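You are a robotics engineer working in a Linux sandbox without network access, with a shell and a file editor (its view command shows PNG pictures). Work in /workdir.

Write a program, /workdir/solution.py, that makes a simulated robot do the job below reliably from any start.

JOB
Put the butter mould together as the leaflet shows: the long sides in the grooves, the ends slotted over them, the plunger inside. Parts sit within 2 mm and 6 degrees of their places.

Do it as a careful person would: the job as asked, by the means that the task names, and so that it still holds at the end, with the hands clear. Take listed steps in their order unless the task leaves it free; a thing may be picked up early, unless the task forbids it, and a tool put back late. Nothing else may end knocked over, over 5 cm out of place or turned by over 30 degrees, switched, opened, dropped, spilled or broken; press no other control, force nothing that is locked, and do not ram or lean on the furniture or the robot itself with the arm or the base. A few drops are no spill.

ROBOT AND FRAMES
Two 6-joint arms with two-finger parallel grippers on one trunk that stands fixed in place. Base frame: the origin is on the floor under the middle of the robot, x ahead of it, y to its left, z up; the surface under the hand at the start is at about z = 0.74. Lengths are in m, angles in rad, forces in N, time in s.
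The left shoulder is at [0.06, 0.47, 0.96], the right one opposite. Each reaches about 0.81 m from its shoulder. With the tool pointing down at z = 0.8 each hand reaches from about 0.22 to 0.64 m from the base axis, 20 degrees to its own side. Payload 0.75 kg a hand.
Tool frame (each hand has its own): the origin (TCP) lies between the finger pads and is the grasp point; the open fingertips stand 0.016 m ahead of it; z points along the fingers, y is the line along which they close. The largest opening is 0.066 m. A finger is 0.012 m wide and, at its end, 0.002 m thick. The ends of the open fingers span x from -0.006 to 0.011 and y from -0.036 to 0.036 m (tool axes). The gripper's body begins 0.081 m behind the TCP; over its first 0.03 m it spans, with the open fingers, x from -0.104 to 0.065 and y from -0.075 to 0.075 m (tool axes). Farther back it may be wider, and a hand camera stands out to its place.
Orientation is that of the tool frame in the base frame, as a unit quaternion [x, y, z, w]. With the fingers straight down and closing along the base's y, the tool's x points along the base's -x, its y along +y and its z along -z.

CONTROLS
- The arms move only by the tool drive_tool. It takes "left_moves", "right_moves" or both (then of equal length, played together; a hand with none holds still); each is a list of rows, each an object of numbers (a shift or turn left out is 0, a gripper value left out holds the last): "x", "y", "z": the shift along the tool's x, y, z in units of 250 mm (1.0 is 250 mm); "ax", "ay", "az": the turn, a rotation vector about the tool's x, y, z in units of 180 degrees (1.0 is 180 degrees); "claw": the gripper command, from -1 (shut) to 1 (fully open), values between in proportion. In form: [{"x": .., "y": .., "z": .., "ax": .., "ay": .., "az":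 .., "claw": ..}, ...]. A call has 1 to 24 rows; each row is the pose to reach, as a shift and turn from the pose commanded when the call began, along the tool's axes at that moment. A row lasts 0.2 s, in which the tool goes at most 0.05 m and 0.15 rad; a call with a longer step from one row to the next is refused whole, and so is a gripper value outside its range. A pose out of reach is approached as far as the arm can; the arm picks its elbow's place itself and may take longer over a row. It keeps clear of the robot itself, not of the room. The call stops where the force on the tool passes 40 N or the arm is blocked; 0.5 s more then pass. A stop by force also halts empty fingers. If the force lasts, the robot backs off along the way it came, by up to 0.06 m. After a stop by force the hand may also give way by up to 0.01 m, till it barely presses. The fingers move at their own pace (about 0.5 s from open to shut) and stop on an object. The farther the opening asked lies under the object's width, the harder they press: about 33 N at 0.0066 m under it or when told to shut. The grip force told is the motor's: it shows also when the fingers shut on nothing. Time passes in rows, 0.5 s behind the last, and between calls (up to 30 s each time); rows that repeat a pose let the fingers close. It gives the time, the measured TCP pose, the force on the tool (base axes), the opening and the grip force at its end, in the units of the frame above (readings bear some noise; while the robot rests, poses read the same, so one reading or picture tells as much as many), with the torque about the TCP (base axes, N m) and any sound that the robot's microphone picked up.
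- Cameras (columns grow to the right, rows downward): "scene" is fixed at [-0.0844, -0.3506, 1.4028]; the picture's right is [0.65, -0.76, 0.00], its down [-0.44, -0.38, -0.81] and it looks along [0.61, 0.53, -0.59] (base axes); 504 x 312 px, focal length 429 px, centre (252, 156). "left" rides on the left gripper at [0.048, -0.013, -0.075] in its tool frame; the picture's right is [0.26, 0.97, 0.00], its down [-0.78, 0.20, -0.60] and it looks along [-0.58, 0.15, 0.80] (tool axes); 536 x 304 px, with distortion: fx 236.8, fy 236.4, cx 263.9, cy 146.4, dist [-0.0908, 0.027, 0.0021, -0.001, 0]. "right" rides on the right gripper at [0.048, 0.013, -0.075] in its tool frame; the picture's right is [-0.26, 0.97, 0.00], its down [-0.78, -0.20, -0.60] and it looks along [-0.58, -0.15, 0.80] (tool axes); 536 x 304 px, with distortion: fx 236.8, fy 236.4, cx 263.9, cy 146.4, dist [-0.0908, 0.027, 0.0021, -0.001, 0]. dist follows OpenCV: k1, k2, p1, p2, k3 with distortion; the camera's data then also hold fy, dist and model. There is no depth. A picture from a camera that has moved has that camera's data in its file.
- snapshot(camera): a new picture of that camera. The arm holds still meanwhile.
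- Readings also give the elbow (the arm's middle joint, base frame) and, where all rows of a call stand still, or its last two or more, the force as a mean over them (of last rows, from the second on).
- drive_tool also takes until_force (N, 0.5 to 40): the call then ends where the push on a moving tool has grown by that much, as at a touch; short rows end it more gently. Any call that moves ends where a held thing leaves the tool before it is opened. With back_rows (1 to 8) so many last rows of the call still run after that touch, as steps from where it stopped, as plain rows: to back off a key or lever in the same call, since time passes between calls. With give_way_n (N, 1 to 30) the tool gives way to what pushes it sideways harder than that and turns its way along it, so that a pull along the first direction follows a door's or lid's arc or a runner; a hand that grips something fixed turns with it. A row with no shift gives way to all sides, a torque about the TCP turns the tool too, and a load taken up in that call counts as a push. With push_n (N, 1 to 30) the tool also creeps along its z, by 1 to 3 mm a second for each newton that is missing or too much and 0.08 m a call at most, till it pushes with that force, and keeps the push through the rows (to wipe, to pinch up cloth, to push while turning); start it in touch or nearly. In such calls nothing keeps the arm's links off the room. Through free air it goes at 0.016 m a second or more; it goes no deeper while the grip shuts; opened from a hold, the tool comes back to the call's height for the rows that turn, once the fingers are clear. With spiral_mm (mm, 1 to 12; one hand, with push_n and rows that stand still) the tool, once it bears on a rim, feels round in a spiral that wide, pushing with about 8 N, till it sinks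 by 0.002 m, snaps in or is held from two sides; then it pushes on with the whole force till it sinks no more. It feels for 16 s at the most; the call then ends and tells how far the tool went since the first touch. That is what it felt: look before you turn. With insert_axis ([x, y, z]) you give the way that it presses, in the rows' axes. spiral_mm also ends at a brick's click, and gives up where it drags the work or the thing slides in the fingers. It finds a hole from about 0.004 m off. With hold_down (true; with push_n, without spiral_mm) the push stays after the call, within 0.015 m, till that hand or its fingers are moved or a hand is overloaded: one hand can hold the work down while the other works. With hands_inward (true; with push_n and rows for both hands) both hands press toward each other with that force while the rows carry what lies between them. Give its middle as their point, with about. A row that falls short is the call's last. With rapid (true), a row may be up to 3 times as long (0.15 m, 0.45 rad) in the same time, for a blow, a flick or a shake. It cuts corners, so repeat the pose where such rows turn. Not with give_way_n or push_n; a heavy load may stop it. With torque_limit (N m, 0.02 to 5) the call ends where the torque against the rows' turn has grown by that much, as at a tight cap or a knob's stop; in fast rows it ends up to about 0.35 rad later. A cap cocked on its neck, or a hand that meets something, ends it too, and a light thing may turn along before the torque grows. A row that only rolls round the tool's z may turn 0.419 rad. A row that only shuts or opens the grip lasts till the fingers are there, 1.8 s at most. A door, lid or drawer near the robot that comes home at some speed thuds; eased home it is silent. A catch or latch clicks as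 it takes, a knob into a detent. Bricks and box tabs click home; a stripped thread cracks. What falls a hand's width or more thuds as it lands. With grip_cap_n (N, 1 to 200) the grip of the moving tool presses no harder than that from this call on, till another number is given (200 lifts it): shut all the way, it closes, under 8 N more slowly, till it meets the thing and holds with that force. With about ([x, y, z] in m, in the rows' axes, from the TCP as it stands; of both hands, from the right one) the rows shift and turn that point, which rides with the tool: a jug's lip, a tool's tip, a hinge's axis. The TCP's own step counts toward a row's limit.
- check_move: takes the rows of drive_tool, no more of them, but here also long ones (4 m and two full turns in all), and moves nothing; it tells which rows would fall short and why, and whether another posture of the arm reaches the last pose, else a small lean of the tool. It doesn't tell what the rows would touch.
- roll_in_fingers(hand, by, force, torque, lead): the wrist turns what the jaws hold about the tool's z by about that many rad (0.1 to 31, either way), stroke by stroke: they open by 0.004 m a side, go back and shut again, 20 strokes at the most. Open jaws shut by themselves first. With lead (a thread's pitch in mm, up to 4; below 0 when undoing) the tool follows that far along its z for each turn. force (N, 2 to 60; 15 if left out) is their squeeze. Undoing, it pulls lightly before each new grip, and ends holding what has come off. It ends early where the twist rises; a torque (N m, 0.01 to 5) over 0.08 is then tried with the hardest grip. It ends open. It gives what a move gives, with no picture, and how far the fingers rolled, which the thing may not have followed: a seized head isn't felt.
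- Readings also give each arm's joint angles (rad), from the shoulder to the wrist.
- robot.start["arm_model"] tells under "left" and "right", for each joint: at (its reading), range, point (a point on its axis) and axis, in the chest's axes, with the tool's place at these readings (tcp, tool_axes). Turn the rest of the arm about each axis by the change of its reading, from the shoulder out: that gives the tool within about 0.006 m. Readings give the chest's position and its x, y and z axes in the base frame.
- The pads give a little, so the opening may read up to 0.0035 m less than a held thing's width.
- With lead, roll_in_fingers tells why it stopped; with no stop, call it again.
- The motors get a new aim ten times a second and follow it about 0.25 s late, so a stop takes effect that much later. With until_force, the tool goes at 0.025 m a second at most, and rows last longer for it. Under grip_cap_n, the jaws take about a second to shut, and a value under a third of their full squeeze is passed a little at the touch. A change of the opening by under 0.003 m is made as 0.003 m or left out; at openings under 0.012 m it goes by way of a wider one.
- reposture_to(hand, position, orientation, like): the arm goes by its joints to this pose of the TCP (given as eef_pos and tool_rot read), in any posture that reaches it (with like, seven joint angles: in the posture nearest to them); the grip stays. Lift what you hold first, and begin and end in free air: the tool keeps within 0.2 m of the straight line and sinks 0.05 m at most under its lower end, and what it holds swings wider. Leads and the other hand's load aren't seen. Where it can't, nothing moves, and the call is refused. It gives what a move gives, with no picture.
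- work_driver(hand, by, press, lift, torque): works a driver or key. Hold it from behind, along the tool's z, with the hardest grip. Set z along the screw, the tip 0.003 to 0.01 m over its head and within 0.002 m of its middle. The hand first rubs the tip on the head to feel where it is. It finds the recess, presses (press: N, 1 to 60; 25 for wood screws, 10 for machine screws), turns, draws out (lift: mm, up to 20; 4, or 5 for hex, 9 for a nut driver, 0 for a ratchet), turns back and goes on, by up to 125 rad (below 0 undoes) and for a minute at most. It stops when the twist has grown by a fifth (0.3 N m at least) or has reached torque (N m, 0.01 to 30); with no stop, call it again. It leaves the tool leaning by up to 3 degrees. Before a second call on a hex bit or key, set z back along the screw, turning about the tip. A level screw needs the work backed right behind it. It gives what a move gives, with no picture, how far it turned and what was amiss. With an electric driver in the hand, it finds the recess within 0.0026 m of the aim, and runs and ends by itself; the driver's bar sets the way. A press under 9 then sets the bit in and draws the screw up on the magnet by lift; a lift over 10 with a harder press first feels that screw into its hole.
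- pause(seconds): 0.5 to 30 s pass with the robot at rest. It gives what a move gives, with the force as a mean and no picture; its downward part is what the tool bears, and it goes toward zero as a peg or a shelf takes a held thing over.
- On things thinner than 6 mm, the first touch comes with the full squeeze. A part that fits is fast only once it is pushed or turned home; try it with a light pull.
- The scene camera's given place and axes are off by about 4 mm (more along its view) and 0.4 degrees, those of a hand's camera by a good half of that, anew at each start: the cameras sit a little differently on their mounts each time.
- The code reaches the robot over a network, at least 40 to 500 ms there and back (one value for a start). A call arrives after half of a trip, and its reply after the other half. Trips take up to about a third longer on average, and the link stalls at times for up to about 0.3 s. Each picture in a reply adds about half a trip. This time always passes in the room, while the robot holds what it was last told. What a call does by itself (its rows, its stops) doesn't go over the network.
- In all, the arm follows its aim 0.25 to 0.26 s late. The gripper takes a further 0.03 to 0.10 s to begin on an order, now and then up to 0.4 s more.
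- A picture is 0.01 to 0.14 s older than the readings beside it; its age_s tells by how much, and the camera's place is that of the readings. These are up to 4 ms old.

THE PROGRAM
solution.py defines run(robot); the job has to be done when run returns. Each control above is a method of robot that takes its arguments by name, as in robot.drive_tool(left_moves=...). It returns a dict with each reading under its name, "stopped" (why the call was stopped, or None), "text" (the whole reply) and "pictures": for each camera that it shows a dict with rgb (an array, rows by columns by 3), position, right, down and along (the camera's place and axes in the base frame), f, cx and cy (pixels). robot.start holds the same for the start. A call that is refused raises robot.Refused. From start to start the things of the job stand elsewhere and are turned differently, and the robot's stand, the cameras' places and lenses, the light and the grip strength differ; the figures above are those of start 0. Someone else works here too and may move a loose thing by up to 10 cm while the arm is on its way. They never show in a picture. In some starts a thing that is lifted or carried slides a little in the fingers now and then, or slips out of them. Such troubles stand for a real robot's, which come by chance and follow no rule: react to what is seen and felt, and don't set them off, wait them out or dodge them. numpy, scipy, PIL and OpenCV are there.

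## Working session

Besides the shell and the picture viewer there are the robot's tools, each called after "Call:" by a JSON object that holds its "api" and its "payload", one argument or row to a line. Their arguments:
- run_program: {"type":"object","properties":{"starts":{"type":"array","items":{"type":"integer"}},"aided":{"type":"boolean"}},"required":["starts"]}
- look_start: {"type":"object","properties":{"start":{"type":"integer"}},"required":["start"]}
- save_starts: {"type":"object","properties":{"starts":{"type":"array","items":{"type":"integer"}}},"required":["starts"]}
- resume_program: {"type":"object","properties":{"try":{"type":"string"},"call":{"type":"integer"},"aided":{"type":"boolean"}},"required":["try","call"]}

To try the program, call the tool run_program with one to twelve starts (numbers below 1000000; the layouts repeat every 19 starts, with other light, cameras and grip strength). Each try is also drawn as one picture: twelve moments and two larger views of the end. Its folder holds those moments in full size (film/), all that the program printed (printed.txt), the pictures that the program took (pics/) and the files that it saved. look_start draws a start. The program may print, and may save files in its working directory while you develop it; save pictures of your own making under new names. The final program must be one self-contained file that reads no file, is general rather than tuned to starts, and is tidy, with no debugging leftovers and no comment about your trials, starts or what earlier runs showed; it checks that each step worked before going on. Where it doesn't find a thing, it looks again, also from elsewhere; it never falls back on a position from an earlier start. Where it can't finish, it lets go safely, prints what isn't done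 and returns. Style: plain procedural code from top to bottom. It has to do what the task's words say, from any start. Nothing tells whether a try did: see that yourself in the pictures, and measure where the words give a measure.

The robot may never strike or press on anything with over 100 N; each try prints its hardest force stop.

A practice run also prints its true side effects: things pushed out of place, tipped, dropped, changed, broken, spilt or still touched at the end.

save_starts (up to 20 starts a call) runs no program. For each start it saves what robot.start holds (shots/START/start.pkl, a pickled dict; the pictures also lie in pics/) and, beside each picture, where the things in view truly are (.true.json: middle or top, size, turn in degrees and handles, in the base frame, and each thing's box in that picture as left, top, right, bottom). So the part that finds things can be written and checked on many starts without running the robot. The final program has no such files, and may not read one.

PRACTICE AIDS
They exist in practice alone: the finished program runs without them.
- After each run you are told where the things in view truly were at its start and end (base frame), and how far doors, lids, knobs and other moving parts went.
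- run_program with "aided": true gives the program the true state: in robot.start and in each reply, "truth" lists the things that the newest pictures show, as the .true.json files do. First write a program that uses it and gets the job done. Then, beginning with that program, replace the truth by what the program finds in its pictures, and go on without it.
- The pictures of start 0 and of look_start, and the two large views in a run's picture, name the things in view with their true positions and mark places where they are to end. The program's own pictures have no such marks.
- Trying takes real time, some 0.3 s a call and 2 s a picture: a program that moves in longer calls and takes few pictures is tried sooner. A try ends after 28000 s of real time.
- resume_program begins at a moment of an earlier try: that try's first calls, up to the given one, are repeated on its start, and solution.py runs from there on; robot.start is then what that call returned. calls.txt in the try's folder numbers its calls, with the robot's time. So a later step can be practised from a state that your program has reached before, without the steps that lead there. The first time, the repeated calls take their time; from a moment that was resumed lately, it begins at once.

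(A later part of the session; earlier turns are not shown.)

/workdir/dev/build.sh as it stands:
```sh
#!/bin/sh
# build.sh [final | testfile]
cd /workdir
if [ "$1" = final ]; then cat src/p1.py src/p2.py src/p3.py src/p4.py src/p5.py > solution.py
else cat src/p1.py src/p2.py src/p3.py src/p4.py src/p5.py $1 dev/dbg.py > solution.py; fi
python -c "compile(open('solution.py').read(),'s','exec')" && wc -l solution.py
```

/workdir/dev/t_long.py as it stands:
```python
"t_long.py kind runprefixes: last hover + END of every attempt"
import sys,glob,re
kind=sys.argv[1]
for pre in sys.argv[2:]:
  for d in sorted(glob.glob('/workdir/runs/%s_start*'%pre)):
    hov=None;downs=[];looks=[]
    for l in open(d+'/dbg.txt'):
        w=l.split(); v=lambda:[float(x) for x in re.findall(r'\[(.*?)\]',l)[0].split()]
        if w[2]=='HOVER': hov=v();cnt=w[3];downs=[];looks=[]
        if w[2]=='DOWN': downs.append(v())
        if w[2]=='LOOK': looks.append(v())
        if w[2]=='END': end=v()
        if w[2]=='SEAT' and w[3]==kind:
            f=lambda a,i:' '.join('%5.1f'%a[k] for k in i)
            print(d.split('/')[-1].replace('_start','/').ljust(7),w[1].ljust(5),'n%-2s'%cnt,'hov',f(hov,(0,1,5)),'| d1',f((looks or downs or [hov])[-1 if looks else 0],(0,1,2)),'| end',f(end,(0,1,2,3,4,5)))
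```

```bash
cd /workdir; dev/build.sh; rm -rf dev/src_035; cp -r src dev/src_035; du -sh runs; df -h . | tail -1; cat dev/sum.py
```

```text
1993 solution.py
5.6G	runs
/dev/vda        252G  7.7G   74G  10% /
"sum.py runprefix : one block per try"
import sys,glob,re
for d in sorted(glob.glob('/workdir/runs/%s_start*'%sys.argv[1]),key=lambda d:int(d.split('start')[1])):
    L=open(d+'/dbg.txt').read().splitlines();out=[];last={}
    for l in L:
        w=l.split()
        if w[2]=='SEAT': out.append(w[3][0]+w[-1])
        if w[2] in('TROUBLE','STOP','NOTE'): out.append('<%s %s>'%(w[0],' '.join(w[3:])[:70]))
        if 'SLID' in l: out.append('s%s'%w[1])
        if w[2]=='INSPECT': m=re.findall(r'\[(.*?)\]',l); v=[float(x) for x in m[0].split()]; last[' '.join(l.split('INSPECT')[1].split('[')[0].split())]=v
    err=[l for l in open(d+'/printed.txt').read().splitlines() if 'Error' in l]
    print(d.split('/')[-1],L[-1].split()[0],' '.join(out),'|',' '.join('%s(%.1f,%.1f)'%(k[0],v[0],v[1]) for k,v in last.items()),err[-1:] or '')
```

Call:
{"api": "run_program", "payload": {
  "starts": [38,39,40,43,46,47,49,51,52,54,45,48],
  "aided": true
}}

```text
start 38: the program ran to its end; ended at 613 s after 381 calls; force stops 0; side effects: none; picture: runs/035_start38/film.png
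truly, at the start (base frame, m): butter mould base middle [0.474, 0.153, 0.751], turned -119.0 degrees; long mould side middle [0.455, 0.6, 0.778], turned -18.0 degrees; short mould end middle [0.51, -0.124, 0.774], turned 18.0 degrees; long mould side middle [0.438, 0.547, 0.778], turned -18.0 degrees; short mould end middle [0.528, -0.177, 0.774], turned 18.0 degrees; butter mould plunger middle [0.509, 0.345, 0.783], turned 11.0 degrees; draining block middle [0.519, -0.151, 0.75], turned -72.0 degrees; new flame crown middle [0.5, -0.43, 0.747], turned -90.0 degrees
truly, at the end (base frame, m): butter mould base middle [0.474, 0.154, 0.751], turned -119.0 degrees; long mould side middle [0.502, 0.137, 0.785], turned -119.0 degrees; short mould end middle [0.446, 0.105, 0.788], turned 151.0 degrees; long mould side middle [0.444, 0.17, 0.785], turned -119.0 degrees; short mould end middle [0.5, 0.202, 0.788], turned 151.0 degrees; butter mould plunger middle [0.472, 0.153, 0.805], turned 61.0 degrees; knurled brass nut middle [0.46, -0.55, 0.746], turned -90.0 degrees; new flame crown middle [0.5, -0.43, 0.747], turned -90.0 degrees; burnt flame crown middle [0.46, -0.64, 0.747], turned -90.0 degrees; pan support middle [0.6, -0.56, 0.759], turned -90.0 degrees; enamel burner cap middle [0.64, -0.42, 0.744], turned -90.0 degrees; draining block middle [0.519, -0.151, 0.75], turned -72.0 degrees
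The mould is together.
cpu 25 s, pictures 122

start 39: the program ran to its end; ended at 508 s after 311 calls; force stops 0; side effects: none; picture: runs/035_start39/film.png
truly, at the start (base frame, m): butter mould base middle [0.553, 0.09, 0.751], turned 127.0 degrees; long mould side middle [0.51, 0.559, 0.778], turned 2.0 degrees; short mould end middle [0.601, -0.206, 0.774], turned -30.0 degrees; long mould side middle [0.512, 0.503, 0.778], turned 2.0 degrees; short mould end middle [0.573, -0.254, 0.774], turned -30.0 degrees; butter mould plunger middle [0.637, 0.357, 0.783], turned 32.0 degrees; draining block middle [0.587, -0.23, 0.75], turned -120.0 degrees; enamel burner cap middle [0.69, -0.47, 0.744], turned -90.0 degrees; knurled brass nut middle [0.51, -0.6, 0.746], turned -90.0 degrees
truly, at the end (base frame, m): butter mould base middle [0.452, 0.17, 0.751], turned 127.0 degrees; long mould side middle [0.425, 0.15, 0.785], turned -53.0 degrees; short mould end middle [0.418, 0.214, 0.788], turned -143.0 degrees; long mould side middle [0.478, 0.19, 0.785], turned -53.0 degrees; short mould end middle [0.485, 0.126, 0.789], turned -143.0 degrees; butter mould plunger middle [0.451, 0.169, 0.805], turned 127.0 degrees; draining block middle [0.511, 0.531, 0.75], turned -88.0 degrees; new flame crown middle [0.55, -0.48, 0.747], turned -90.0 degrees; knurled brass nut middle [0.51, -0.6, 0.746], turned -90.0 degrees; pan support middle [0.65, -0.61, 0.759], turned -90.0 degrees; draining block middle [0.585, -0.232, 0.75], turned -120.0 degrees; enamel burner cap middle [0.69, -0.47, 0.744], turned -90.0 degrees
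The mould is together.
cpu 21 s, pictures 92

start 40: the program ran to its end; ended at 581 s after 339 calls; force stops 0; side effects: none; picture: runs/035_start40/film.png
truly, at the start (base frame, m): butter mould base middle [0.522, 0.15, 0.751], turned 148.0 degrees; long mould side middle [0.453, 0.587, 0.778], turned -23.0 degrees; short mould end middle [0.446, -0.133, 0.774], turned 9.0 degrees; long mould side middle [0.431, 0.536, 0.778], turned -23.0 degrees; short mould end middle [0.454, -0.189, 0.774], turned 9.0 degrees; butter mould plunger middle [0.568, 0.37, 0.783], turned -179.0 degrees; draining block middle [0.45, -0.161, 0.75], turned -81.0 degrees; leaflet middle [0.789, 0.119, 0.873], turned -98.0 degrees; new flame crown middle [0.5, -0.43, 0.747], turned -90.0 degrees
truly, at the end (base frame, m): butter mould base middle [0.474, 0.18, 0.751], turned 148.0 degrees; long mould side middle [0.457, 0.152, 0.785], turned -32.0 degrees; short mould end middle [0.427, 0.209, 0.789], turned 58.0 degrees; long mould side middle [0.492, 0.208, 0.785], turned -32.0 degrees; short mould end middle [0.521, 0.151, 0.789], turned 58.0 degrees; butter mould plunger middle [0.473, 0.18, 0.805], turned 149.0 degrees; knurled brass nut middle [0.46, -0.55, 0.746], turned -90.0 degrees; new flame crown middle [0.5, -0.43, 0.747], turned -90.0 degrees; burnt flame crown middle [0.46, -0.64, 0.747], turned -90.0 degrees; pan support middle [0.6, -0.56, 0.759], turned -90.0 degrees; enamel burner cap middle [0.64, -0.42, 0.744], turned -90.0 degrees; draining block middle [0.45, -0.162, 0.75], turned -81.0 degrees
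The mould is together.
cpu 25 s, pictures 105

start 43: the program ran to its end; ended at 1229 s after 630 calls; force stops 0; side effects: none; picture: runs/035_start43/film.png
truly, at the start (base frame, m): butter mould base middle [0.536, 0.156, 0.751], turned -108.0 degrees; long mould side middle [0.557, 0.538, 0.778], turned 29.0 degrees; short mould end middle [0.603, -0.221, 0.774], turned -13.0 degrees; long mould side middle [0.584, 0.489, 0.778], turned 29.0 degrees; short mould end middle [0.591, -0.276, 0.774], turned -13.0 degrees; butter mould plunger middle [0.535, 0.386, 0.783], turned 3.0 degrees; burnt flame crown middle [0.51, -0.69, 0.747], turned -90.0 degrees
truly, at the end (base frame, m): butter mould base middle [0.504, 0.17, 0.751], turned -106.0 degrees; long mould side middle [0.472, 0.179, 0.785], turned -106.0 degrees; short mould end middle [0.488, 0.117, 0.788], turned 164.0 degrees; long mould side middle [0.535, 0.161, 0.785], turned -106.0 degrees; short mould end middle [0.518, 0.223, 0.788], turned 164.0 degrees; butter mould plunger middle [0.503, 0.17, 0.805], turned 74.0 degrees; draining block middle [0.57, 0.514, 0.75], turned -61.0 degrees
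Trouble: the long 1 didn't go in
Trouble: the long 1 can't be put in with this grip
Trouble: the plunger has moved
The mould is together.
cpu 40 s, pictures 205

start 46: the program ran to its end; ended at 687 s after 399 calls; force stops 0; side effects: none; picture: runs/035_start46/film.png
truly, at the start (base frame, m): butter mould base middle [0.484, 0.12, 0.751], turned -153.0 degrees; long mould side middle [0.539, 0.702, 0.778], turned -17.0 degrees; short mould end middle [0.618, -0.075, 0.774], turned -2.0 degrees; long mould side middle [0.522, 0.648, 0.778], turned -17.0 degrees; short mould end middle [0.616, -0.131, 0.774], turned -2.0 degrees; butter mould plunger middle [0.458, 0.489, 0.783], turned 179.0 degrees; new flame crown middle [0.5, -0.33, 0.747], turned -90.0 degrees; draining block middle [0.617, -0.103, 0.75], turned -92.0 degrees
truly, at the end (base frame, m): butter mould base middle [0.466, 0.132, 0.751], turned -152.0 degrees; long mould side middle [0.48, 0.102, 0.785], turned 27.0 degrees; short mould end middle [0.416, 0.107, 0.788], turned 118.0 degrees; long mould side middle [0.45, 0.161, 0.785], turned 28.0 degrees; short mould end middle [0.514, 0.157, 0.788], turned 117.0 degrees; butter mould plunger middle [0.466, 0.131, 0.805], turned 27.0 degrees; knurled brass nut middle [0.46, -0.45, 0.746], turned -90.0 degrees; burnt flame crown middle [0.46, -0.54, 0.747], turned -90.0 degrees; new flame crown middle [0.5, -0.33, 0.747], turned -90.0 degrees; pan support middle [0.6, -0.46, 0.759], turned -90.0 degrees; enamel burner cap middle [0.64, -0.32, 0.744], turned -90.0 degrees
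Trouble: the long 2 didn't go in
The mould is together.
cpu 28 s, pictures 124

start 47: the program ran to its end; ended at 587 s after 344 calls; force stops 0; side effects: none; picture: runs/035_start47/film.png
truly, at the start (base frame, m): butter mould base middle [0.489, 0.155, 0.751], turned 54.0 degrees; long mould side middle [0.425, 0.592, 0.778], turned 20.0 degrees; short mould end middle [0.537, -0.049, 0.774], turned -24.0 degrees; long mould side middle [0.444, 0.539, 0.778], turned 20.0 degrees; short mould end middle [0.515, -0.101, 0.774], turned -24.0 degrees; butter mould plunger middle [0.519, 0.343, 0.783], turned 169.0 degrees; draining block middle [0.526, -0.075, 0.75], turned -114.0 degrees; new flame crown middle [0.5, -0.33, 0.747], turned -90.0 degrees; knurled brass nut middle [0.46, -0.45, 0.746], turned -90.0 degrees; enamel burner cap middle [0.64, -0.32, 0.744], turned -90.0 degrees; leaflet middle [0.752, 0.222, 0.873], turned -92.0 degrees; pan support middle [0.6, -0.46, 0.759], turned -90.0 degrees; burnt flame crown middle [0.46, -0.54, 0.747], turned -90.0 degrees
truly, at the end (base frame, m): butter mould base middle [0.49, 0.154, 0.751], turned 54.0 degrees; long mould side middle [0.464, 0.174, 0.785], turned -126.0 degrees; short mould end middle [0.458, 0.109, 0.788], turned -36.0 degrees; long mould side middle [0.517, 0.134, 0.785], turned -126.0 degrees; short mould end middle [0.523, 0.198, 0.788], turned 144.0 degrees; butter mould plunger middle [0.49, 0.154, 0.805], turned -126.0 degrees; knurled brass nut middle [0.46, -0.45, 0.746], turned -90.0 degrees; burnt flame crown middle [0.46, -0.54, 0.747], turned -90.0 degrees; new flame crown middle [0.5, -0.33, 0.747], turned -90.0 degrees; pan support middle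 [0.6, -0.46, 0.759], turned -90.0 degrees; enamel burner cap middle [0.64, -0.32, 0.744], turned -90.0 degrees
Trouble: the plunger has moved
The mould is together.
cpu 32 s, pictures 106

start 49: the program ran to its end; ended at 487 s after 273 calls; force stops 0; side effects: none; picture: runs/035_start49/film.png
truly, at the start (base frame, m): butter mould base middle [0.52, 0.123, 0.751], turned -150.0 degrees; long mould side middle [0.534, 0.541, 0.778], turned 15.0 degrees; short mould end middle [0.631, -0.07, 0.774], turned -24.0 degrees; long mould side middle [0.549, 0.487, 0.778], turned 15.0 degrees; short mould end middle [0.608, -0.121, 0.774], turned -24.0 degrees; butter mould plunger middle [0.549, 0.365, 0.783], turned 3.0 degrees; burnt flame crown middle [0.46, -0.64, 0.747], turned -90.0 degrees; knurled brass nut middle [0.46, -0.55, 0.746], turned -90.0 degrees; pan support middle [0.6, -0.56, 0.759], turned -90.0 degrees; new flame crown middle [0.5, -0.43, 0.747], turned -90.0 degrees
truly, at the end (base frame, m): butter mould base middle [0.48, 0.152, 0.751], turned -150.0 degrees; long mould side middle [0.462, 0.181, 0.785], turned 30.0 degrees; short mould end middle [0.431, 0.124, 0.789], turned 120.0 degrees; long mould side middle [0.496, 0.123, 0.785], turned 30.0 degrees; short mould end middle [0.527, 0.18, 0.788], turned 120.0 degrees; butter mould plunger middle [0.48, 0.151, 0.805], turned 30.0 degrees; knurled brass nut middle [0.46, -0.55, 0.746], turned -90.0 degrees; new flame crown middle [0.5, -0.43, 0.747], turned -90.0 degrees; burnt flame crown middle [0.46, -0.64, 0.747], turned -90.0 degrees; pan support middle [0.6, -0.56, 0.759], turned -90.0 degrees; enamel burner cap middle [0.64, -0.42, 0.744],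 turned -90.0 degrees
The mould is together.
cpu 19 s, pictures 83

start 51: the program ran to its end; ended at 591 s after 335 calls; force stops 0; side effects: none; picture: runs/035_start51/film.png
truly, at the start (base frame, m): butter mould base middle [0.511, 0.136, 0.751], turned 108.0 degrees; long mould side middle [0.57, 0.561, 0.778], turned 3.0 degrees; short mould end middle [0.421, -0.092, 0.774], turned 20.0 degrees; long mould side middle [0.573, 0.505, 0.778], turned 3.0 degrees; short mould end middle [0.44, -0.144, 0.774], turned 20.0 degrees; butter mould plunger middle [0.521, 0.329, 0.783], turned -73.0 degrees; draining block middle [0.431, -0.118, 0.75], turned -70.0 degrees
truly, at the end (base frame, m): butter mould base middle [0.442, 0.134, 0.751], turned 108.0 degrees; long mould side middle [0.41, 0.123, 0.785], turned -72.0 degrees; short mould end middle [0.424, 0.186, 0.788], turned -162.0 degrees; long mould side middle [0.473, 0.144, 0.785], turned -72.0 degrees; short mould end middle [0.459, 0.082, 0.788], turned -162.0 degrees; butter mould plunger middle [0.441, 0.135, 0.805], turned -72.0 degrees; knurled brass nut middle [0.46, -0.55, 0.746], turned -90.0 degrees; new flame crown middle [0.5, -0.43, 0.747], turned -90.0 degrees; burnt flame crown middle [0.46, -0.64, 0.747], turned -90.0 degrees; pan support middle [0.6, -0.56, 0.759], turned -90.0 degrees; enamel burner cap middle [0.64, -0.42, 0.744], turned -90.0 degrees
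Trouble: the plunger has moved
The mould is together.
cpu 22 s, pictures 106

start 52: the program ran to its end; ended at 490 s after 295 calls; force stops 0; side effects: none; picture: runs/035_start52/film.png
truly, at the start (base frame, m): butter mould base middle [0.543, 0.162, 0.751], turned 131.0 degrees; long mould side middle [0.606, 0.509, 0.778], turned -20.0 degrees; short mould end middle [0.587, -0.151, 0.774], turned -10.0 degrees; long mould side middle [0.587, 0.456, 0.778], turned -20.0 degrees; short mould end middle [0.578, -0.207, 0.774], turned -10.0 degrees; butter mould plunger middle [0.626, 0.355, 0.783], turned 26.0 degrees; draining block middle [0.582, -0.179, 0.75], turned -100.0 degrees
truly, at the end (base frame, m): butter mould base middle [0.481, 0.202, 0.751], turned 131.0 degrees; long mould side middle [0.456, 0.18, 0.785], turned -49.0 degrees; short mould end middle [0.444, 0.243, 0.788], turned -138.0 degrees; long mould side middle [0.506, 0.224, 0.785], turned -49.0 degrees; short mould end middle [0.517, 0.16, 0.788], turned -138.0 degrees; butter mould plunger middle [0.481, 0.201, 0.805], turned 132.0 degrees; knurled brass nut middle [0.51, -0.5, 0.746], turned -90.0 degrees; burnt flame crown middle [0.51, -0.59, 0.747], turned -90.0 degrees; new flame crown middle [0.55, -0.38, 0.747], turned -90.0 degrees; pan support middle [0.65, -0.51, 0.759], turned -90.0 degrees
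The mould is together.
cpu 18 s, pictures 86

start 54: the program ran to its end; ended at 437 s after 275 calls; force stops 0; side effects: none; picture: runs/035_start54/film.png
truly, at the start (base frame, m): butter mould base middle [0.547, 0.162, 0.751], turned 36.0 degrees; long mould side middle [0.532, 0.573, 0.778], turned -25.0 degrees; short mould end middle [0.524, -0.249, 0.774], turned 15.0 degrees; long mould side middle [0.508, 0.522, 0.778], turned -25.0 degrees; short mould end middle [0.539, -0.303, 0.774], turned 15.0 degrees; butter mould plunger middle [0.6, 0.394, 0.783], turned -37.0 degrees; draining block middle [0.52, 0.547, 0.75], turned -115.0 degrees; draining block middle [0.532, -0.276, 0.75], turned -75.0 degrees
truly, at the end (base frame, m): butter mould base middle [0.507, 0.187, 0.751], turned 36.0 degrees; long mould side middle [0.526, 0.16, 0.785], turned 36.0 degrees; short mould end middle [0.461, 0.155, 0.788], turned 126.0 degrees; long mould side middle [0.487, 0.214, 0.785], turned 36.0 degrees; short mould end middle [0.551, 0.22, 0.788], turned 126.0 degrees; butter mould plunger middle [0.506, 0.187, 0.805], turned -144.0 degrees; draining block middle [0.519, 0.546, 0.75], turned -114.0 degrees
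The mould is together.
cpu 16 s, pictures 82

start 45: the program ran to its end; ended at 575 s after 303 calls; force stops 0; side effects: none; picture: runs/035_start45/film.png
truly, at the start (base frame, m): butter mould base middle [0.492, 0.083, 0.751], turned -16.0 degrees; long mould side middle [0.585, 0.498, 0.778], turned 39.0 degrees; short mould end middle [0.561, -0.131, 0.774], turned -7.0 degrees; long mould side middle [0.62, 0.455, 0.778], turned 39.0 degrees; short mould end middle [0.554, -0.187, 0.774], turned -7.0 degrees; butter mould plunger middle [0.511, 0.23, 0.783], turned -9.0 degrees; draining block middle [0.558, -0.159, 0.75], turned -97.0 degrees
truly, at the end (base frame, m): butter mould base middle [0.423, 0.114, 0.751], turned -15.0 degrees; long mould side middle [0.431, 0.147, 0.785], turned -15.0 degrees; short mould end middle [0.369, 0.129, 0.788], turned 76.0 degrees; long mould side middle [0.414, 0.083, 0.785], turned -15.0 degrees; short mould end middle [0.476, 0.101, 0.788], turned 76.0 degrees; butter mould plunger middle [0.422, 0.115, 0.805], turned -14.0 degrees; new flame crown middle [0.55, -0.48, 0.747], turned -90.0 degrees; knurled brass nut middle [0.51, -0.6, 0.746], turned -90.0 degrees; draining block middle [0.603, 0.476, 0.75], turned -51.0 degrees; pan support middle [0.65, -0.61, 0.759], turned -90.0 degrees; enamel burner cap middle [0.69, -0.47, 0.744], turned -90.0 degrees
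The mould is together.
cpu 21 s, pictures 95

start 48: the program ran to its end; ended at 540 s after 333 calls; force stops 0; side effects: none; picture: runs/035_start48/film.png
truly, at the start (base frame, m): butter mould base middle [0.496, 0.063, 0.751], turned -146.0 degrees; long mould side middle [0.527, 0.551, 0.778], turned -23.0 degrees; short mould end middle [0.567, -0.191, 0.774], turned 27.0 degrees; long mould side middle [0.505, 0.5, 0.778], turned -23.0 degrees; short mould end middle [0.593, -0.24, 0.774], turned 27.0 degrees; butter mould plunger middle [0.535, 0.374, 0.783], turned -118.0 degrees; draining block middle [0.58, -0.215, 0.75], turned -63.0 degrees
truly, at the end (base frame, m): butter mould base middle [0.44, 0.114, 0.751], turned -146.0 degrees; long mould side middle [0.458, 0.087, 0.785], turned 34.0 degrees; short mould end middle [0.485, 0.145, 0.788], turned 124.0 degrees; long mould side middle [0.421, 0.141, 0.785], turned 34.0 degrees; short mould end middle [0.393, 0.083, 0.789], turned 124.0 degrees; butter mould plunger middle [0.439, 0.114, 0.805], turned -147.0 degrees; knurled brass nut middle [0.46, -0.55, 0.746], turned -90.0 degrees; new flame crown middle [0.5, -0.43, 0.747], turned -90.0 degrees; burnt flame crown middle [0.46, -0.64, 0.747], turned -90.0 degrees; pan support middle [0.6, -0.56, 0.759], turned -90.0 degrees; enamel burner cap middle [0.64, -0.42, 0.744], turned -90.0 degrees; draining block middle [0.583, -0.218, 0.75], turned -62.0 degrees
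Trouble: the end rack isn't as it was
The mould is together.
cpu 31 s, pictures 103
```

```bash
cd /workdir; python dev/sum.py 035 | cut -c1-700; for s in 38 39 43 51; do echo == $s; grep "INSPECT plunger\|true up\|SEAT plunger" runs/035_start$s/dbg.txt | cut -c1-150; done; cat dev/t_fin.py
```

```text
035_start38 c381 sp12 l6.3 l7.0 sp26 l6.0 sp34 l5.2 l-0.0 l0.1 e0.5 e-0.6 p0.4 <c345 true up plunger [-0.08 -1.26 -0. ]> <c365 true up plunger [-0.73 -1.18 0. ]> | l(-0.8,-0.1) l(-0.8,-0.1) e(0.2,0.5) e(0.3,0.9) p(-1.0,0.5) 
035_start39 c311 l0.8 l-0.3 e0.1 <c151 true up end 2 [-0.77 -1.42 0. ]> e0.2 <c239 true up end 2 [-0.76 -1.24 -0. ]> p-2.1 | l(-0.1,-0.3) l(-0.3,-0.4) e(-0.9,0.4) e(-0.4,0.7) p(0.3,-1.1) 
035_start40 c339 l0.2 sp29 l-0.3 e0.8 e-0.3 p48.5 sp84 p0.3 <c310 true up plunger [0.52 1.15 0. ]> | l(0.5,0.7) l(0.6,0.2) e(0.6,-0.5) e(0.6,-0.1) p(-0.5,0.2) 
035_start43 c630 sp18 l6.1 l5.8 sp27 l6.0 l5.8 sp35 l6.5 l6.0 sp46 l6.5 sp50 l6.7 <c150 the long 1 didn't go in> sp63 l6.7 sp69 l7.6 sp75 l6.4 sp79 l7.0 <c237 the long 1 can't be put in with this grip> sp93 l5.6 sp97 l5.1 sp101 l6.4 sp108 l7.0 sp109 l-2.1 sp126 l6.6 l6.4 sp134 l7.0 sp143 l7.7 sp147 l1.2 e21.9 <c489 let slide [-0.94 0.2 21.89 -0.33 0.04 0.16]> e1.3 <c569 the plunger has moved> p0.6 | l(-0.6,-0.2) l(-0.7,0.0) e(0.4,0.5) e(0.1,0.9) p(-0.0,0.3) 
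035_start45 c303 sp11 l0.2 l-0.1 sp31 e-0.2 sp51 sp64 e-0.9 p-0.1 <c270 true up plunger [ 0.85 0.9 -0. ]> <c285 true up end 2 [ 0.59 -1.28 0. ]> | l(-0.2,0.4) l(0.2,0.3) e(0.5,-0.6) e(0.4,0.0) p(-0.1,1.0) 
035_start46 c399 sp10 l6.9 sp21 l5.8 l6.8 l6.3 sp35 l6.8 sp39 l6.7 l7.2 sp45 l7.0 <c146 the long 2 didn't go in> l0.4 sp63 l-0.2 e25.6 <c262 let slide [-0.95 -0.17 25.43 0.4 0.18 -0.16]> e0.7 p3.4 | l(-0.6,-0.0) l(-0.6,0.5) e(0.5,0.4) e(0.9,0.2) p(0.6,-0.6) 
035_start47 c344 sp7 sp10 l-1.4 sp23 l-0.1 sp47 e0.1 sp61 sp63 e-0.0 <c229 true up end 1 [-1.05 1.32 0. ]> <c250 the plunger has moved> <c265 true up end 1 [-1.15 1.26 0. ]> p-0.2 <c326 true up plunger [-0.47 -1.51 0. ]> | l(-0.2,-0.7) l(-0.6,-0.3) e(-0.7,0.7) e(-1.0,0.7) p(-0.6,-0.6) 
035_start48 c333 l0.9 l0.1 e0.4 <c170 the end rack isn't as it was> <c191 found end 2 [596.0 -247.2 749.5 | 5.37 -18.25 -153.30]> e0.6 p0.3 <c316 true up plunger [-1.5 -0.78 0. ]> | l(-0.5,-0.4) l(-0.6,0.1) e(0.1,0.6) e(0.4,0.6) p(-0.8,-0.2) 
035_start49 c273 l0.1 l1.9 e29.4 <c135 let slide [ 0.9 0.63 29.13 0.34 -0.26 0.17]> sp56 e0.9 p1.2 | l(-0.2,0.2) l(-0.8,0.6) e(0.9,-0.1) e(0.8,-0.5) p(0.2,-0.5) 
035_start51 c335 l-0.5 l0.5 sp57 e27.6 <c178 let slide [-0.34 -0.2 27.59 0.31 0.05 -0.13]> e0.0 <c273 the plunger has moved> p2.1 | l(0.4,0.4) l(0.4,0.6) e(0.4,0.0) e(-0.0,0.0) p(-0.9,0.4) 
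035_start52 c295 l0.4 l-0.7 e0.7 <c157 true up end 2 [-0.18 -1.42 0. ]> e-0.3 p0.5 | l(0.0,-0.1) l(0.4,-0.1) e(-0.4,-0.8) e(-0.3,-0.0) p(0.6,-0.3) 
035_start54 c275 l0.6 l1.4 e0.7 e0.1 p-0.1 | l(-0.4,0.3) l(-0.8,0.5) e(0.3,0.4) e(0.9,-0.2) p(-0.0,0.1) 
== 38
c337 p109 SEAT plunger 0.4
c345 p111 INSPECT plunger [-0.08 -1.26  0.51  0.01 -0.    0.  ] top 0.5 TRUE [-0.9 -0.5  0. ] tilt 0
c345 p111 NOTE true up plunger [-0.08 -1.26 -0.  ]
c365 p118 INSPECT plunger [-0.73 -1.18  0.57  0.01 -0.02 -0.  ] top 0.6 TRUE [-0.9 -0.5  0. ] tilt 0
c365 p118 NOTE true up plunger [-0.73 -1.18  0.  ]
c379 p122 INSPECT plunger [-1.01  0.49  0.42 -0.   -0.02 -0.  ] top 0.4 TRUE [-1.8  1.3  0. ] tilt 0
== 39
c151 p46 NOTE true up end 2 [-0.77 -1.42  0.  ]
c239 p70 NOTE true up end 2 [-0.76 -1.24 -0.  ]
c300 p90 SEAT plunger -2.1
c309 p92 INSPECT plunger [ 0.34 -1.06  0.39  0.    0.01  0.  ] top 0.4 TRUE [ 0.2 -1.4  0. ] tilt 0
== 43
c620 p203 SEAT plunger 0.6
c628 p205 INSPECT plunger [-0.02  0.33  0.44 -0.   -0.    0.  ] top 0.4 TRUE [-0.3  1.   0. ] tilt 0
== 51
c324 p104 SEAT plunger 2.1
c333 p106 INSPECT plunger [-0.86  0.38  0.26 -0.   -0.02  0.  ] top 0.3 TRUE [-1.3 -0.6  0. ] tilt 0
"inspection error (est-TRUE) in the direction toward the shoulder / sideways"
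import sys,pickle,re,glob
exec(''.join(open('/workdir/src/p%d.py'%i).read() for i in (1,2,3)))
np.set_printoptions(linewidth=220,suppress=True,precision=2)
R={}
for d in sorted(sum((glob.glob('/workdir/runs/%s_start*'%p) for p in sys.argv[1:]),[])):
    S=pickle.load(open(d+'/state.pkl','rb'));B=None;r={}
    for l in open(d+'/dbg.txt'):
        if 'CHECKPOINT inspect' in l: B=[s for s in S if s[0]==int(l.split()[0][1:]) and s[1]=='inspect'][0][3]['things']['base']['pose']
        if 'INSPECT' in l and 'TRUE' in l:
            k=l.split()[3];e,t=[np.array([float(x) for x in m.split()])[:3] for m in re.findall(r'\[(.*?)\]',l)]
            F=B@(ACROSS if k=='end' else np.eye(4));w=F[:3,:3]@(e-t);u=(SHOULDER['left']-B[:3,3])[:2];u/=norm(u)
            r.setdefault(k,[]).append([w[:2]@u,u[0]*w[1]-u[1]*w[0],w[2]])
    print(d[-11:],' '.join('%s %s'%(k,np.mean(v,0)) for k,v in r.items()))
    for k,v in r.items(): R.setdefault(k,[]).append(np.mean(v,0))
for k,v in R.items(): print(k,'mean',np.mean(v,0),'sd',np.std(v,0))
```

```bash
cd /workdir; python dev/t_long.py long 035 | cut -c1-130; python dev/t_fin.py 030 031 035 | tail -3
```

```text
035/38  p12   n5  hov   0.5  -0.4   0.1 | d1   0.0  -0.3   5.9 | end   3.0  -0.3   2.3   0.4  -3.1  -0.0
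035/38  p22   n9  hov   0.8   0.4  -0.1 | d1  -0.0   1.4   7.0 | end   1.3   0.9   6.3   0.3  -0.5   0.2
035/38  p26   n1  hov   0.6   0.0  -0.1 | d1  -0.2   0.4   5.8 | end   0.2   0.5   2.4   0.3  -2.8  -0.0
035/38  p34   n6  hov   0.8   0.3  -0.2 | d1  -0.0   0.0   5.8 | end   2.3  -0.1   2.6  -0.3  -2.0   0.1
035/38  p41   n8  hov   0.7   0.3  -0.3 | d1   0.1  -0.2   4.3 | end   1.2  -0.1  -0.4   0.1  -0.3  -0.3
035/38  p58   n9  hov   0.3   0.2   0.3 | d1  -0.8   0.6   6.1 | end   0.7   0.8  -0.1   0.2  -0.1   0.5
035/39  p15   n1  hov  -0.3   0.0   0.0 | d1  -0.6  -0.3   5.6 | end   0.7  -0.1   0.6  -0.1  -0.2  -0.0
035/39  p26   n0  hov  -0.1  -0.2  -0.2 | d1  -0.2  -0.6   5.5 | end   0.5  -0.1  -0.6   0.1  -0.2  -0.4
035/40  p18   n3  hov  -0.0  -0.5   0.1 | d1  -0.6  -0.2   6.3 | end   0.8   0.0  -0.1   0.1  -0.3   0.1
035/40  p32   n7  hov  -0.5  -0.2  -0.1 | d1  -0.8  -0.1   6.2 | end  -0.4  -0.0  -0.4   0.1  -0.1  -0.2
035/43  p18   n4  hov   0.6   0.2   0.2 | d1   0.1   0.5   6.4 | end   2.6  -0.4   1.9   0.5  -3.2  -0.1
035/43  p23   n2  hov   0.4   0.3   0.1 | d1   0.2   0.6   7.1 | end   1.1   0.8   5.4   0.5  -0.3   0.1
035/43  p27   n2  hov  -0.0  -0.3   0.0 | d1  -0.2   0.2   6.9 | end  -0.1  -0.3   2.1   0.0  -3.0  -0.3
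035/43  p31   n1  hov  -0.1   0.1  -0.3 | d1  -0.2   1.0   7.3 | end   0.1   0.1   5.5   0.4   0.2  -0.4
035/43  p35   n2  hov   0.4  -0.2  -0.0 | d1   0.1   0.7   5.6 | end   2.5  -0.4   2.3   0.7  -3.2  -0.0
035/43  p41   n4  hov   0.6   0.0   0.1 | d1   0.4   0.3   5.8 | end   0.3  -1.3   5.9  -0.2  -0.1   0.1
035/43  p46   n7  hov  -0.0   0.2  -0.2 | d1   0.0   1.0   5.7 | end   1.9   0.7   2.6   0.7  -3.0  -0.2
035/43  p50   n2  hov  -0.4  -0.1   0.2 | d1  -0.5   0.1   6.1 | end  -0.2  -0.7   2.2   0.0  -3.4  -0.4
035/43  p63   n8  hov  -0.4   0.1  -0.2 | d1  -0.5   0.5   6.7 | end  -0.1  -0.2   5.3  -0.0  -1.1  -0.4
035/43  p69   n4  hov   0.3   0.2   0.1 | d1   0.1   0.4   7.1 | end   1.4   0.3   5.9   0.2  -1.3   0.2
035/43  p75   n3  hov   0.2  -0.2  -0.3 | d1   0.3   0.0   6.9 | end  -0.1  -0.0   1.7   0.2  -3.6  -0.4
035/43  p79   n1  hov   0.5  -0.1  -0.2 | d1   0.3  -0.4   6.6 | end   2.2  -0.3   1.5   0.2  -4.2  -0.3
035/43  p93   n4  hov   0.5  -0.3  -0.1 | d1   0.2  -0.0   5.5 | end   0.3  -0.2   2.0   0.0  -2.8  -0.1
035/43  p97   n2  hov  -0.0   0.3   0.1 | d1  -0.2   0.2   5.7 | end  -0.9  -0.9   2.2   0.1  -2.2   0.0
035/43  p101  n1  hov   0.2  -0.3   0.1 | d1   0.3   0.4   6.0 | end   2.1  -0.2   2.6   0.2  -2.9  -0.1
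035/43  p108  n4  hov   0.2   0.0  -0.1 | d1  -0.2   0.1   6.3 | end   2.4  -0.2   2.3  -0.1  -3.6  -0.3
035/43  p111  n0  hov  -0.1   0.2  -0.1 | d1  -0.4   0.4   6.7 | end  -0.4  -0.1  -2.2   0.2   0.1  -0.4
035/43  p126  n6  hov  -0.1  -0.5   0.1 | d1  -0.7  -1.3   7.0 | end  -0.7  -0.6   3.4   0.1  -2.5   0.1
035/43  p130  n1  hov   0.5  -0.3  -0.0 | d1  -0.1   0.1   7.0 | end   0.1  -0.3   6.4   0.1   0.0  -0.0
035/43  p134  n1  hov  -0.2  -0.1  -0.2 | d1  -0.3  -0.1   6.2 | end  -0.0   0.6   2.9   0.2  -3.1  -0.1
035/43  p143  n9  hov   0.0  -0.0  -0.1 | d1  -1.0   0.0   4.9 | end   0.7  -0.1   5.4  -0.0  -1.8   0.4
035/43  p147  n1  hov   0.3   0.3   0.1 | d1   0.1   0.7   7.2 | end   1.3  -0.2  -0.1   0.1  -1.0  -0.1
035/45  p13   n0  hov   0.2   0.3   0.1 | d1  -0.1  -0.1   5.7 | end   0.5  -0.0  -0.0  -0.5  -0.2   0.1
035/45  p24   n2  hov  -0.6   0.3  -0.2 | d1  -0.2  -0.4   6.2 | end  -0.0  -0.2  -0.2   0.1  -0.1  -0.3
035/46  p16   n7  hov  -0.5  -0.4  -0.2 | d1  -0.8  -0.2   6.8 | end  -0.3  -1.0   6.7  -0.2  -0.2  -0.1
035/46  p21   n3  hov   0.3  -0.5  -0.1 | d1  -0.2   0.1   6.0 | end   0.2  -0.1   3.6  -0.2   1.7   0.0
035/46  p26   n2  hov  -0.1  -0.1   0.3 | d1  -0.2   1.0   6.6 | end   1.1   0.3   6.3   0.3  -0.4   0.0
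035/46  p31   n4  hov  -0.1  -0.4  -0.3 | d1  -0.4   0.2   7.5 | end  -0.4  -0.6   6.2  -0.2   0.1  -0.1
035/46  p35   n4  hov  -0.5  -0.2  -0.0 | d1  -1.1   0.4   6.6 | end  -0.6   0.4   3.4   0.2   2.7  -0.2
035/46  p39   n5  hov  -0.1  -0.1  -0.0 | d1  -0.5   0.1   6.6 | end  -1.6  -1.0   3.6  -0.3   2.4  -0.2
035/46  p44   n5  hov   0.6   0.2  -0.1 | d1   0.1   0.4   7.0 | end   0.7   0.7   6.9   0.1  -0.2  -0.2
035/46  p49   n4  hov   0.6  -0.4  -0.2 | d1   0.2  -0.3   6.8 | end   1.0   0.6   6.5   0.3  -0.4  -0.3
035/46  p56   n1  hov   0.1  -0.0   0.1 | d1  -0.3   0.3   6.5 | end   1.1   0.0   0.0  -0.1  -0.3  -0.1
035/46  p67   n1  hov  -0.1  -0.3  -0.1 | d1  -0.8   0.8   4.6 | end  -0.1  -0.7  -0.3  -0.3  -0.1  -0.2
035/47  p13   n5  hov  -0.0   0.5   0.0 | d1   0.8  -1.4   4.6 | end  -0.1   0.2  -1.6   0.4  -0.2  -0.2
035/47  p28   n7  hov  -1.0   0.1  -0.3 | d1  -0.2  -0.6   6.4 | end  -0.1   0.5  -0.2  -0.1  -0.1   0.1
035/48  p15   n3  hov   0.5   0.3  -0.2 | d1   0.4  -0.3   5.6 | end   0.2  -0.7   0.7  -0.3  -0.1  -0.1
035/48  p27   n2  hov  -0.6   0.2  -0.1 | d1  -0.7  -0.1   5.8 | end  -0.5  -0.9  -0.1  -0.2   0.1  -0.3
035/49  p13   n0  hov   0.6  -0.1   0.0 | d1   0.6   0.3   5.8 | end   0.6  -0.1  -0.3  -0.4  -0.3   0.1
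035/49  p23   n0  hov  -0.5  -0.1  -0.2 | d1  -0.8  -0.8   6.8 | end  -0.8   0.6   1.7   0.3  -0.1  -0.3
035/51  p25   n10 hov  -0.7   1.6   0.2 | d1   0.4  -1.2   6.3 | end   0.9   0.8  -0.6  -0.4  -0.1  -0.0
035/51  p43   n9  hov  -0.8   0.6   0.1 | d1  -0.1  -1.2   5.8 | end   0.0   0.3   0.1  -0.0  -0.3  -0.0
035/52  p14   n0  hov   0.0   0.2   0.1 | d1  -0.5   0.1   5.4 | end   1.5   0.7   0.3  -0.4  -0.1   0.1
035/52  p28   n5  hov   0.3   0.5  -0.2 | d1  -0.3   0.2   5.7 | end   0.8   0.5  -1.1   0.1  -0.3  -0.2
035/54  p16   n6  hov   0.1   0.5  -0.2 | d1   0.3  -0.4   6.3 | end   0.5  -0.0   0.0  -0.3  -0.4  -0.0
035/54  p28   n2  hov   0.5   0.4  -0.2 | d1  -0.7   0.5   6.0 | end  -1.3   0.4   0.9   0.3   0.4  -0.2
long mean [-0.27 -0.11  0.08] sd [0.31 0.33 0.17]
end mean [-0.3  -0.17  0.15] sd [0.35 0.41 0.31]
plunger mean [-0.51 -0.29  0.4 ] sd [0.47 0.48 0.2 ]
```

```bash
cd /workdir; awk '{n=substr($2,2)+0; if (n>=12 && n<=32) print}' runs/035_start43/dbg.txt | cut -c1-170
```

```text
c35 p12 sight left base ok fits 1 m0.95 s177 z1.1 moved [-0.1 -0.8 0.0 | 0.01 -0.00 -0.09]
c35 p12 part long 1 ok e0.91 s85 moved [0.0 -0.0 0.0 | -0.03 -0.05 -0.02] true-est [-7.  4.  1.] tilt 1
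c37 p13 sight left base ok fits 1 m0.96 s170 z1.7 moved [0.6 0.8 -0.0 | 0.00 0.00 -0.49]
c37 p13 part long 1 ok e0.91 s90 moved [0.0 0.1 0.0 | 0.04 -0.04 -0.02] true-est [-8.  3.  1.] tilt 1
c37 p13 HOVER 0 [-0.51  1.5   8.72  0.33 -0.11  0.24]
c39 p14 sight left base ok fits 1 m0.96 s156 z0.8 moved [0.1 -0.4 0.0 | 0.00 -0.00 0.12]
c39 p14 part long 1 ok e0.89 s73 moved [0.0 0.1 0.0 | 0.06 -0.04 -0.05] true-est [-8.  3.  2.] tilt 1
c39 p14 HOVER 1 [ 0.02 -0.53 10.03  0.32  0.1  -0.17]
c41 p15 sight left base ok fits 1 m0.96 s152 z0.9 moved [-0.0 -0.1 0.0 | 0.00 -0.00 0.03]
c41 p15 part long 1 ok e0.91 s82 moved [0.0 0.1 0.0 | 0.06 -0.04 -0.03] true-est [-8.  2.  1.] tilt 2
c41 p15 HOVER 2 [ 0.64 -0.58  7.91 -0.   -0.04  0.18]
c43 p16 sight left base ok fits 1 m0.96 s158 z0.7 moved [-0.1 -0.1 0.0 | 0.00 -0.00 0.04]
c43 p16 part long 1 ok e0.90 s74 moved [0.0 0.1 0.0 | 0.09 -0.04 -0.05] true-est [-8.  2.  1.] tilt 1
c43 p16 HOVER 3 [ 0.51 -0.55  9.81  0.33  0.18 -0.17]
c45 p17 sight left base ok fits 1 m0.96 s156 z0.3 moved [-0.0 -0.0 0.0 | 0.00 -0.00 0.02]
c45 p17 part long 1 ok e0.90 s75 moved [0.0 0.1 0.0 | 0.07 -0.05 -0.04] true-est [-8.  3.  2.] tilt 1
c45 p17 HOVER 4 [ 0.59  0.2  10.    0.26 -0.14  0.23]
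c46 p17 DOWN 6.0 [ 0.12  0.48  6.37  0.09 -0.05  0.14] [0. 0.]
c47 p17 DOWN 2.0 [ 0.28  0.4   4.2   0.11 -0.21  0.22] [0. 0.]
c48 p17 DOWN -2.0 [ 0.33 -0.06  0.37  0.1  -0.22  0.28] [0. 0.]
c49 p17 DOWN -6.0 [ 0.39  0.18  0.27  0.26 -0.19  0.28] [0. 0.]
c51 p18 sight left base ok fits 1 m0.95 s160 z0.4 moved [-0.0 0.1 -0.0 | 0.00 -0.00 0.07]
c51 p18 part long 1 SLID(0.44/39) e0.92 s66 moved [1.7 -0.1 1.1 | 0.09 -2.93 -0.28] true-est [-8.  3.  3.] tilt 3
c51 p18 END [ 2.61 -0.39  1.95  0.45 -3.2  -0.08]
c51 p18 SEAT long 1 6.1
c53 p19 sight left base ok fits 1 m0.97 s162 z0.6 moved [-0.3 0.1 0.0 | 0.00 -0.00 0.06]
c53 p19 part long 1 ok e0.91 s69 moved [0.1 0.1 0.5 | 0.19 -0.33 0.06] true-est [-7.  3.  2.] tilt 1
c55 p20 sight left base ok fits 1 m0.95 s151 z0.9 moved [-0.0 -0.0 0.0 | 0.00 -0.00 0.00]
c55 p20 part long 1 ok e0.92 s76 moved [0.1 0.3 0.5 | 0.38 -0.33 0.05] true-est [-8.  3.  2.] tilt 1
c55 p20 HOVER 0 [ 0.76 -1.51  8.64 -0.02 -0.18 -0.04]
c57 p21 sight left base ok fits 1 m0.95 s155 z0.6 moved [-0.1 -0.1 0.0 | -0.00 -0.00 0.04]
c57 p21 part long 1 ok e0.92 s67 moved [0.1 0.1 0.5 | 0.17 -0.33 0.12] true-est [-8.  3.  2.] tilt 1
c57 p21 HOVER 1 [ 1.12 -0.96  8.98  0.01 -0.05 -0.01]
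c59 p22 sight left base ok fits 1 m0.97 s168 z0.5 moved [-0.0 0.1 -0.0 | -0.00 -0.00 0.01]
c59 p22 part long 1 ok e0.94 s85 moved [0.1 0.4 0.5 | 0.40 -0.32 0.08] true-est [-8.  3.  2.] tilt 1
c59 p22 HOVER 2 [ 0.44  0.27 10.18  0.3  -0.11  0.09]
c60 p22 DOWN 6.2 [ 0.19  0.61  7.11  0.06 -0.16  0.17] [0. 0.]
c61 p22 DOWN 2.2 [ 0.41  1.23  4.71  0.31 -0.2   0.15] [ 0.  -0.3]
c62 p22 DOWN -1.8 [ 0.38  1.58  4.64  0.4  -0.26  0.15] [ 0.   -0.92]
c64 p23 sight left base ok fits 1 m0.97 s172 z0.3 moved [-0.1 0.2 -0.0 | 0.00 -0.00 0.07]
c64 p23 part long 1 ok e0.89 s61 moved [0.0 0.1 0.3 | -0.03 -0.19 0.24] true-est [-7.  3.  2.] tilt 1
c64 p23 END [ 1.07  0.85  5.43  0.49 -0.28  0.08]
c64 p23 SEAT long 1 5.8
c66 p24 sight left base ok fits 1 m0.97 s161 z0.4 moved [-0.2 -0.2 0.0 | 0.00 -0.00 0.02]
c66 p24 part long 1 ok e0.89 s70 moved [0.1 0.2 0.3 | 0.13 -0.19 0.23] true-est [-7.  3.  2.] tilt 1
c68 p25 sight left base ok fits 1 m0.96 s165 z0.6 moved [-0.1 -0.2 0.0 | 0.00 -0.00 0.02]
c68 p25 part long 1 ok e0.92 s74 moved [0.1 0.3 0.3 | 0.15 -0.19 0.23] true-est [-7.  3.  2.] tilt 1
c68 p25 HOVER 0 [ 1.31 -0.22  9.41  0.37 -0.08  0.05]
c71 p26 sight left base ok fits 1 m0.96 s162 z0.3 moved [-0.1 -0.1 0.0 | 0.00 -0.00 0.02]
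c71 p26 part long 1 ok e0.90 s72 moved [0.1 0.3 0.3 | 0.15 -0.19 0.24] true-est [-8.  4.  1.] tilt 1
c71 p26 HOVER 2 [-0.01 -0.33 10.61  0.15 -0.02  0.  ]
c72 p26 DOWN 6.6 [-0.23  0.16  6.9   0.04 -0.06 -0.04] [0. 0.]
c73 p26 DOWN 2.6 [-0.36  0.45  4.6   0.13 -0.13 -0.04] [0. 0.]
c74 p26 DOWN -1.4 [-0.87  0.54  0.5  -0.06  0.01  0.03] [0. 0.]
c75 p26 DOWN -5.4 [-1.06  0.77 -0.41 -0.07  0.01  0.03] [0.44 0.  ]
c77 p27 sight left base ok fits 1 m0.96 s159 z0.7 moved [-0.6 0.2 0.0 | -0.00 0.00 0.28]
c77 p27 part long 1 SLID(0.45/40) e0.90 s63 moved [1.5 -0.1 1.6 | 0.01 -3.04 -0.05] true-est [-8.  3.  3.] tilt 3
c77 p27 END [-0.06 -0.33  2.07  0.02 -2.98 -0.28]
c77 p27 SEAT long 1 6.0
c79 p28 sight left base ok fits 1 m0.98 s160 z0.4 moved [-0.2 -0.0 0.0 | 0.00 -0.00 0.00]
c79 p28 part long 1 ok e0.90 s68 moved [-0.0 0.2 -0.0 | 0.13 -0.01 -0.00] true-est [-7.  3.  2.] tilt 1
c81 p29 sight left base ok fits 1 m0.98 s157 z0.6 moved [-0.0 0.1 -0.0 | 0.00 -0.00 0.00]
c81 p29 part long 1 ok e0.92 s73 moved [0.0 0.3 -0.0 | 0.24 -0.01 0.04] true-est [-7.  3.  1.] tilt 1
c81 p29 HOVER 0 [ 0.86  0.34 10.12  0.11 -0.14 -0.09]
c83 p30 sight left base ok fits 1 m0.98 s159 z0.5 moved [-0.0 0.0 -0.0 | 0.00 -0.00 0.01]
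c83 p30 part long 1 ok e0.91 s66 moved [0.0 0.2 -0.0 | 0.12 -0.01 0.10] true-est [-7.  4.  1.] tilt 1
c83 p30 HOVER 1 [-0.07  0.06  9.75  0.37  0.23 -0.27]
c84 p30 DOWN 5.8 [-0.17  0.99  7.27  0.25  0.11 -0.31] [0. 0.]
c85 p30 DOWN 1.8 [ 0.17  1.1   5.12  0.31  0.2  -0.39] [ 0.  -0.5]
c86 p30 DOWN -2.2 [ 0.13  1.55  4.95  0.55  0.17 -0.5 ] [ 0.   -1.05]
c88 p31 sight left base ok fits 1 m0.97 s156 z0.2 moved [-0.1 0.0 0.0 | -0.00 -0.00 0.04]
c88 p31 part long 1 ok e0.91 s63 moved [0.1 0.1 0.6 | -0.07 -0.31 0.29] true-est [-8.  3.  1.] tilt 1
c88 p31 END [ 0.06  0.05  5.49  0.42  0.25 -0.38]
c88 p31 SEAT long 1 5.8
c90 p32 sight left base ok fits 1 m0.96 s158 z0.5 moved [-0.1 -0.1 0.0 | 0.00 -0.00 -0.00]
c90 p32 part long 1 ok e0.91 s69 moved [0.1 0.2 0.6 | 0.01 -0.31 0.22] true-est [-7.  3.  2.] tilt 2
```

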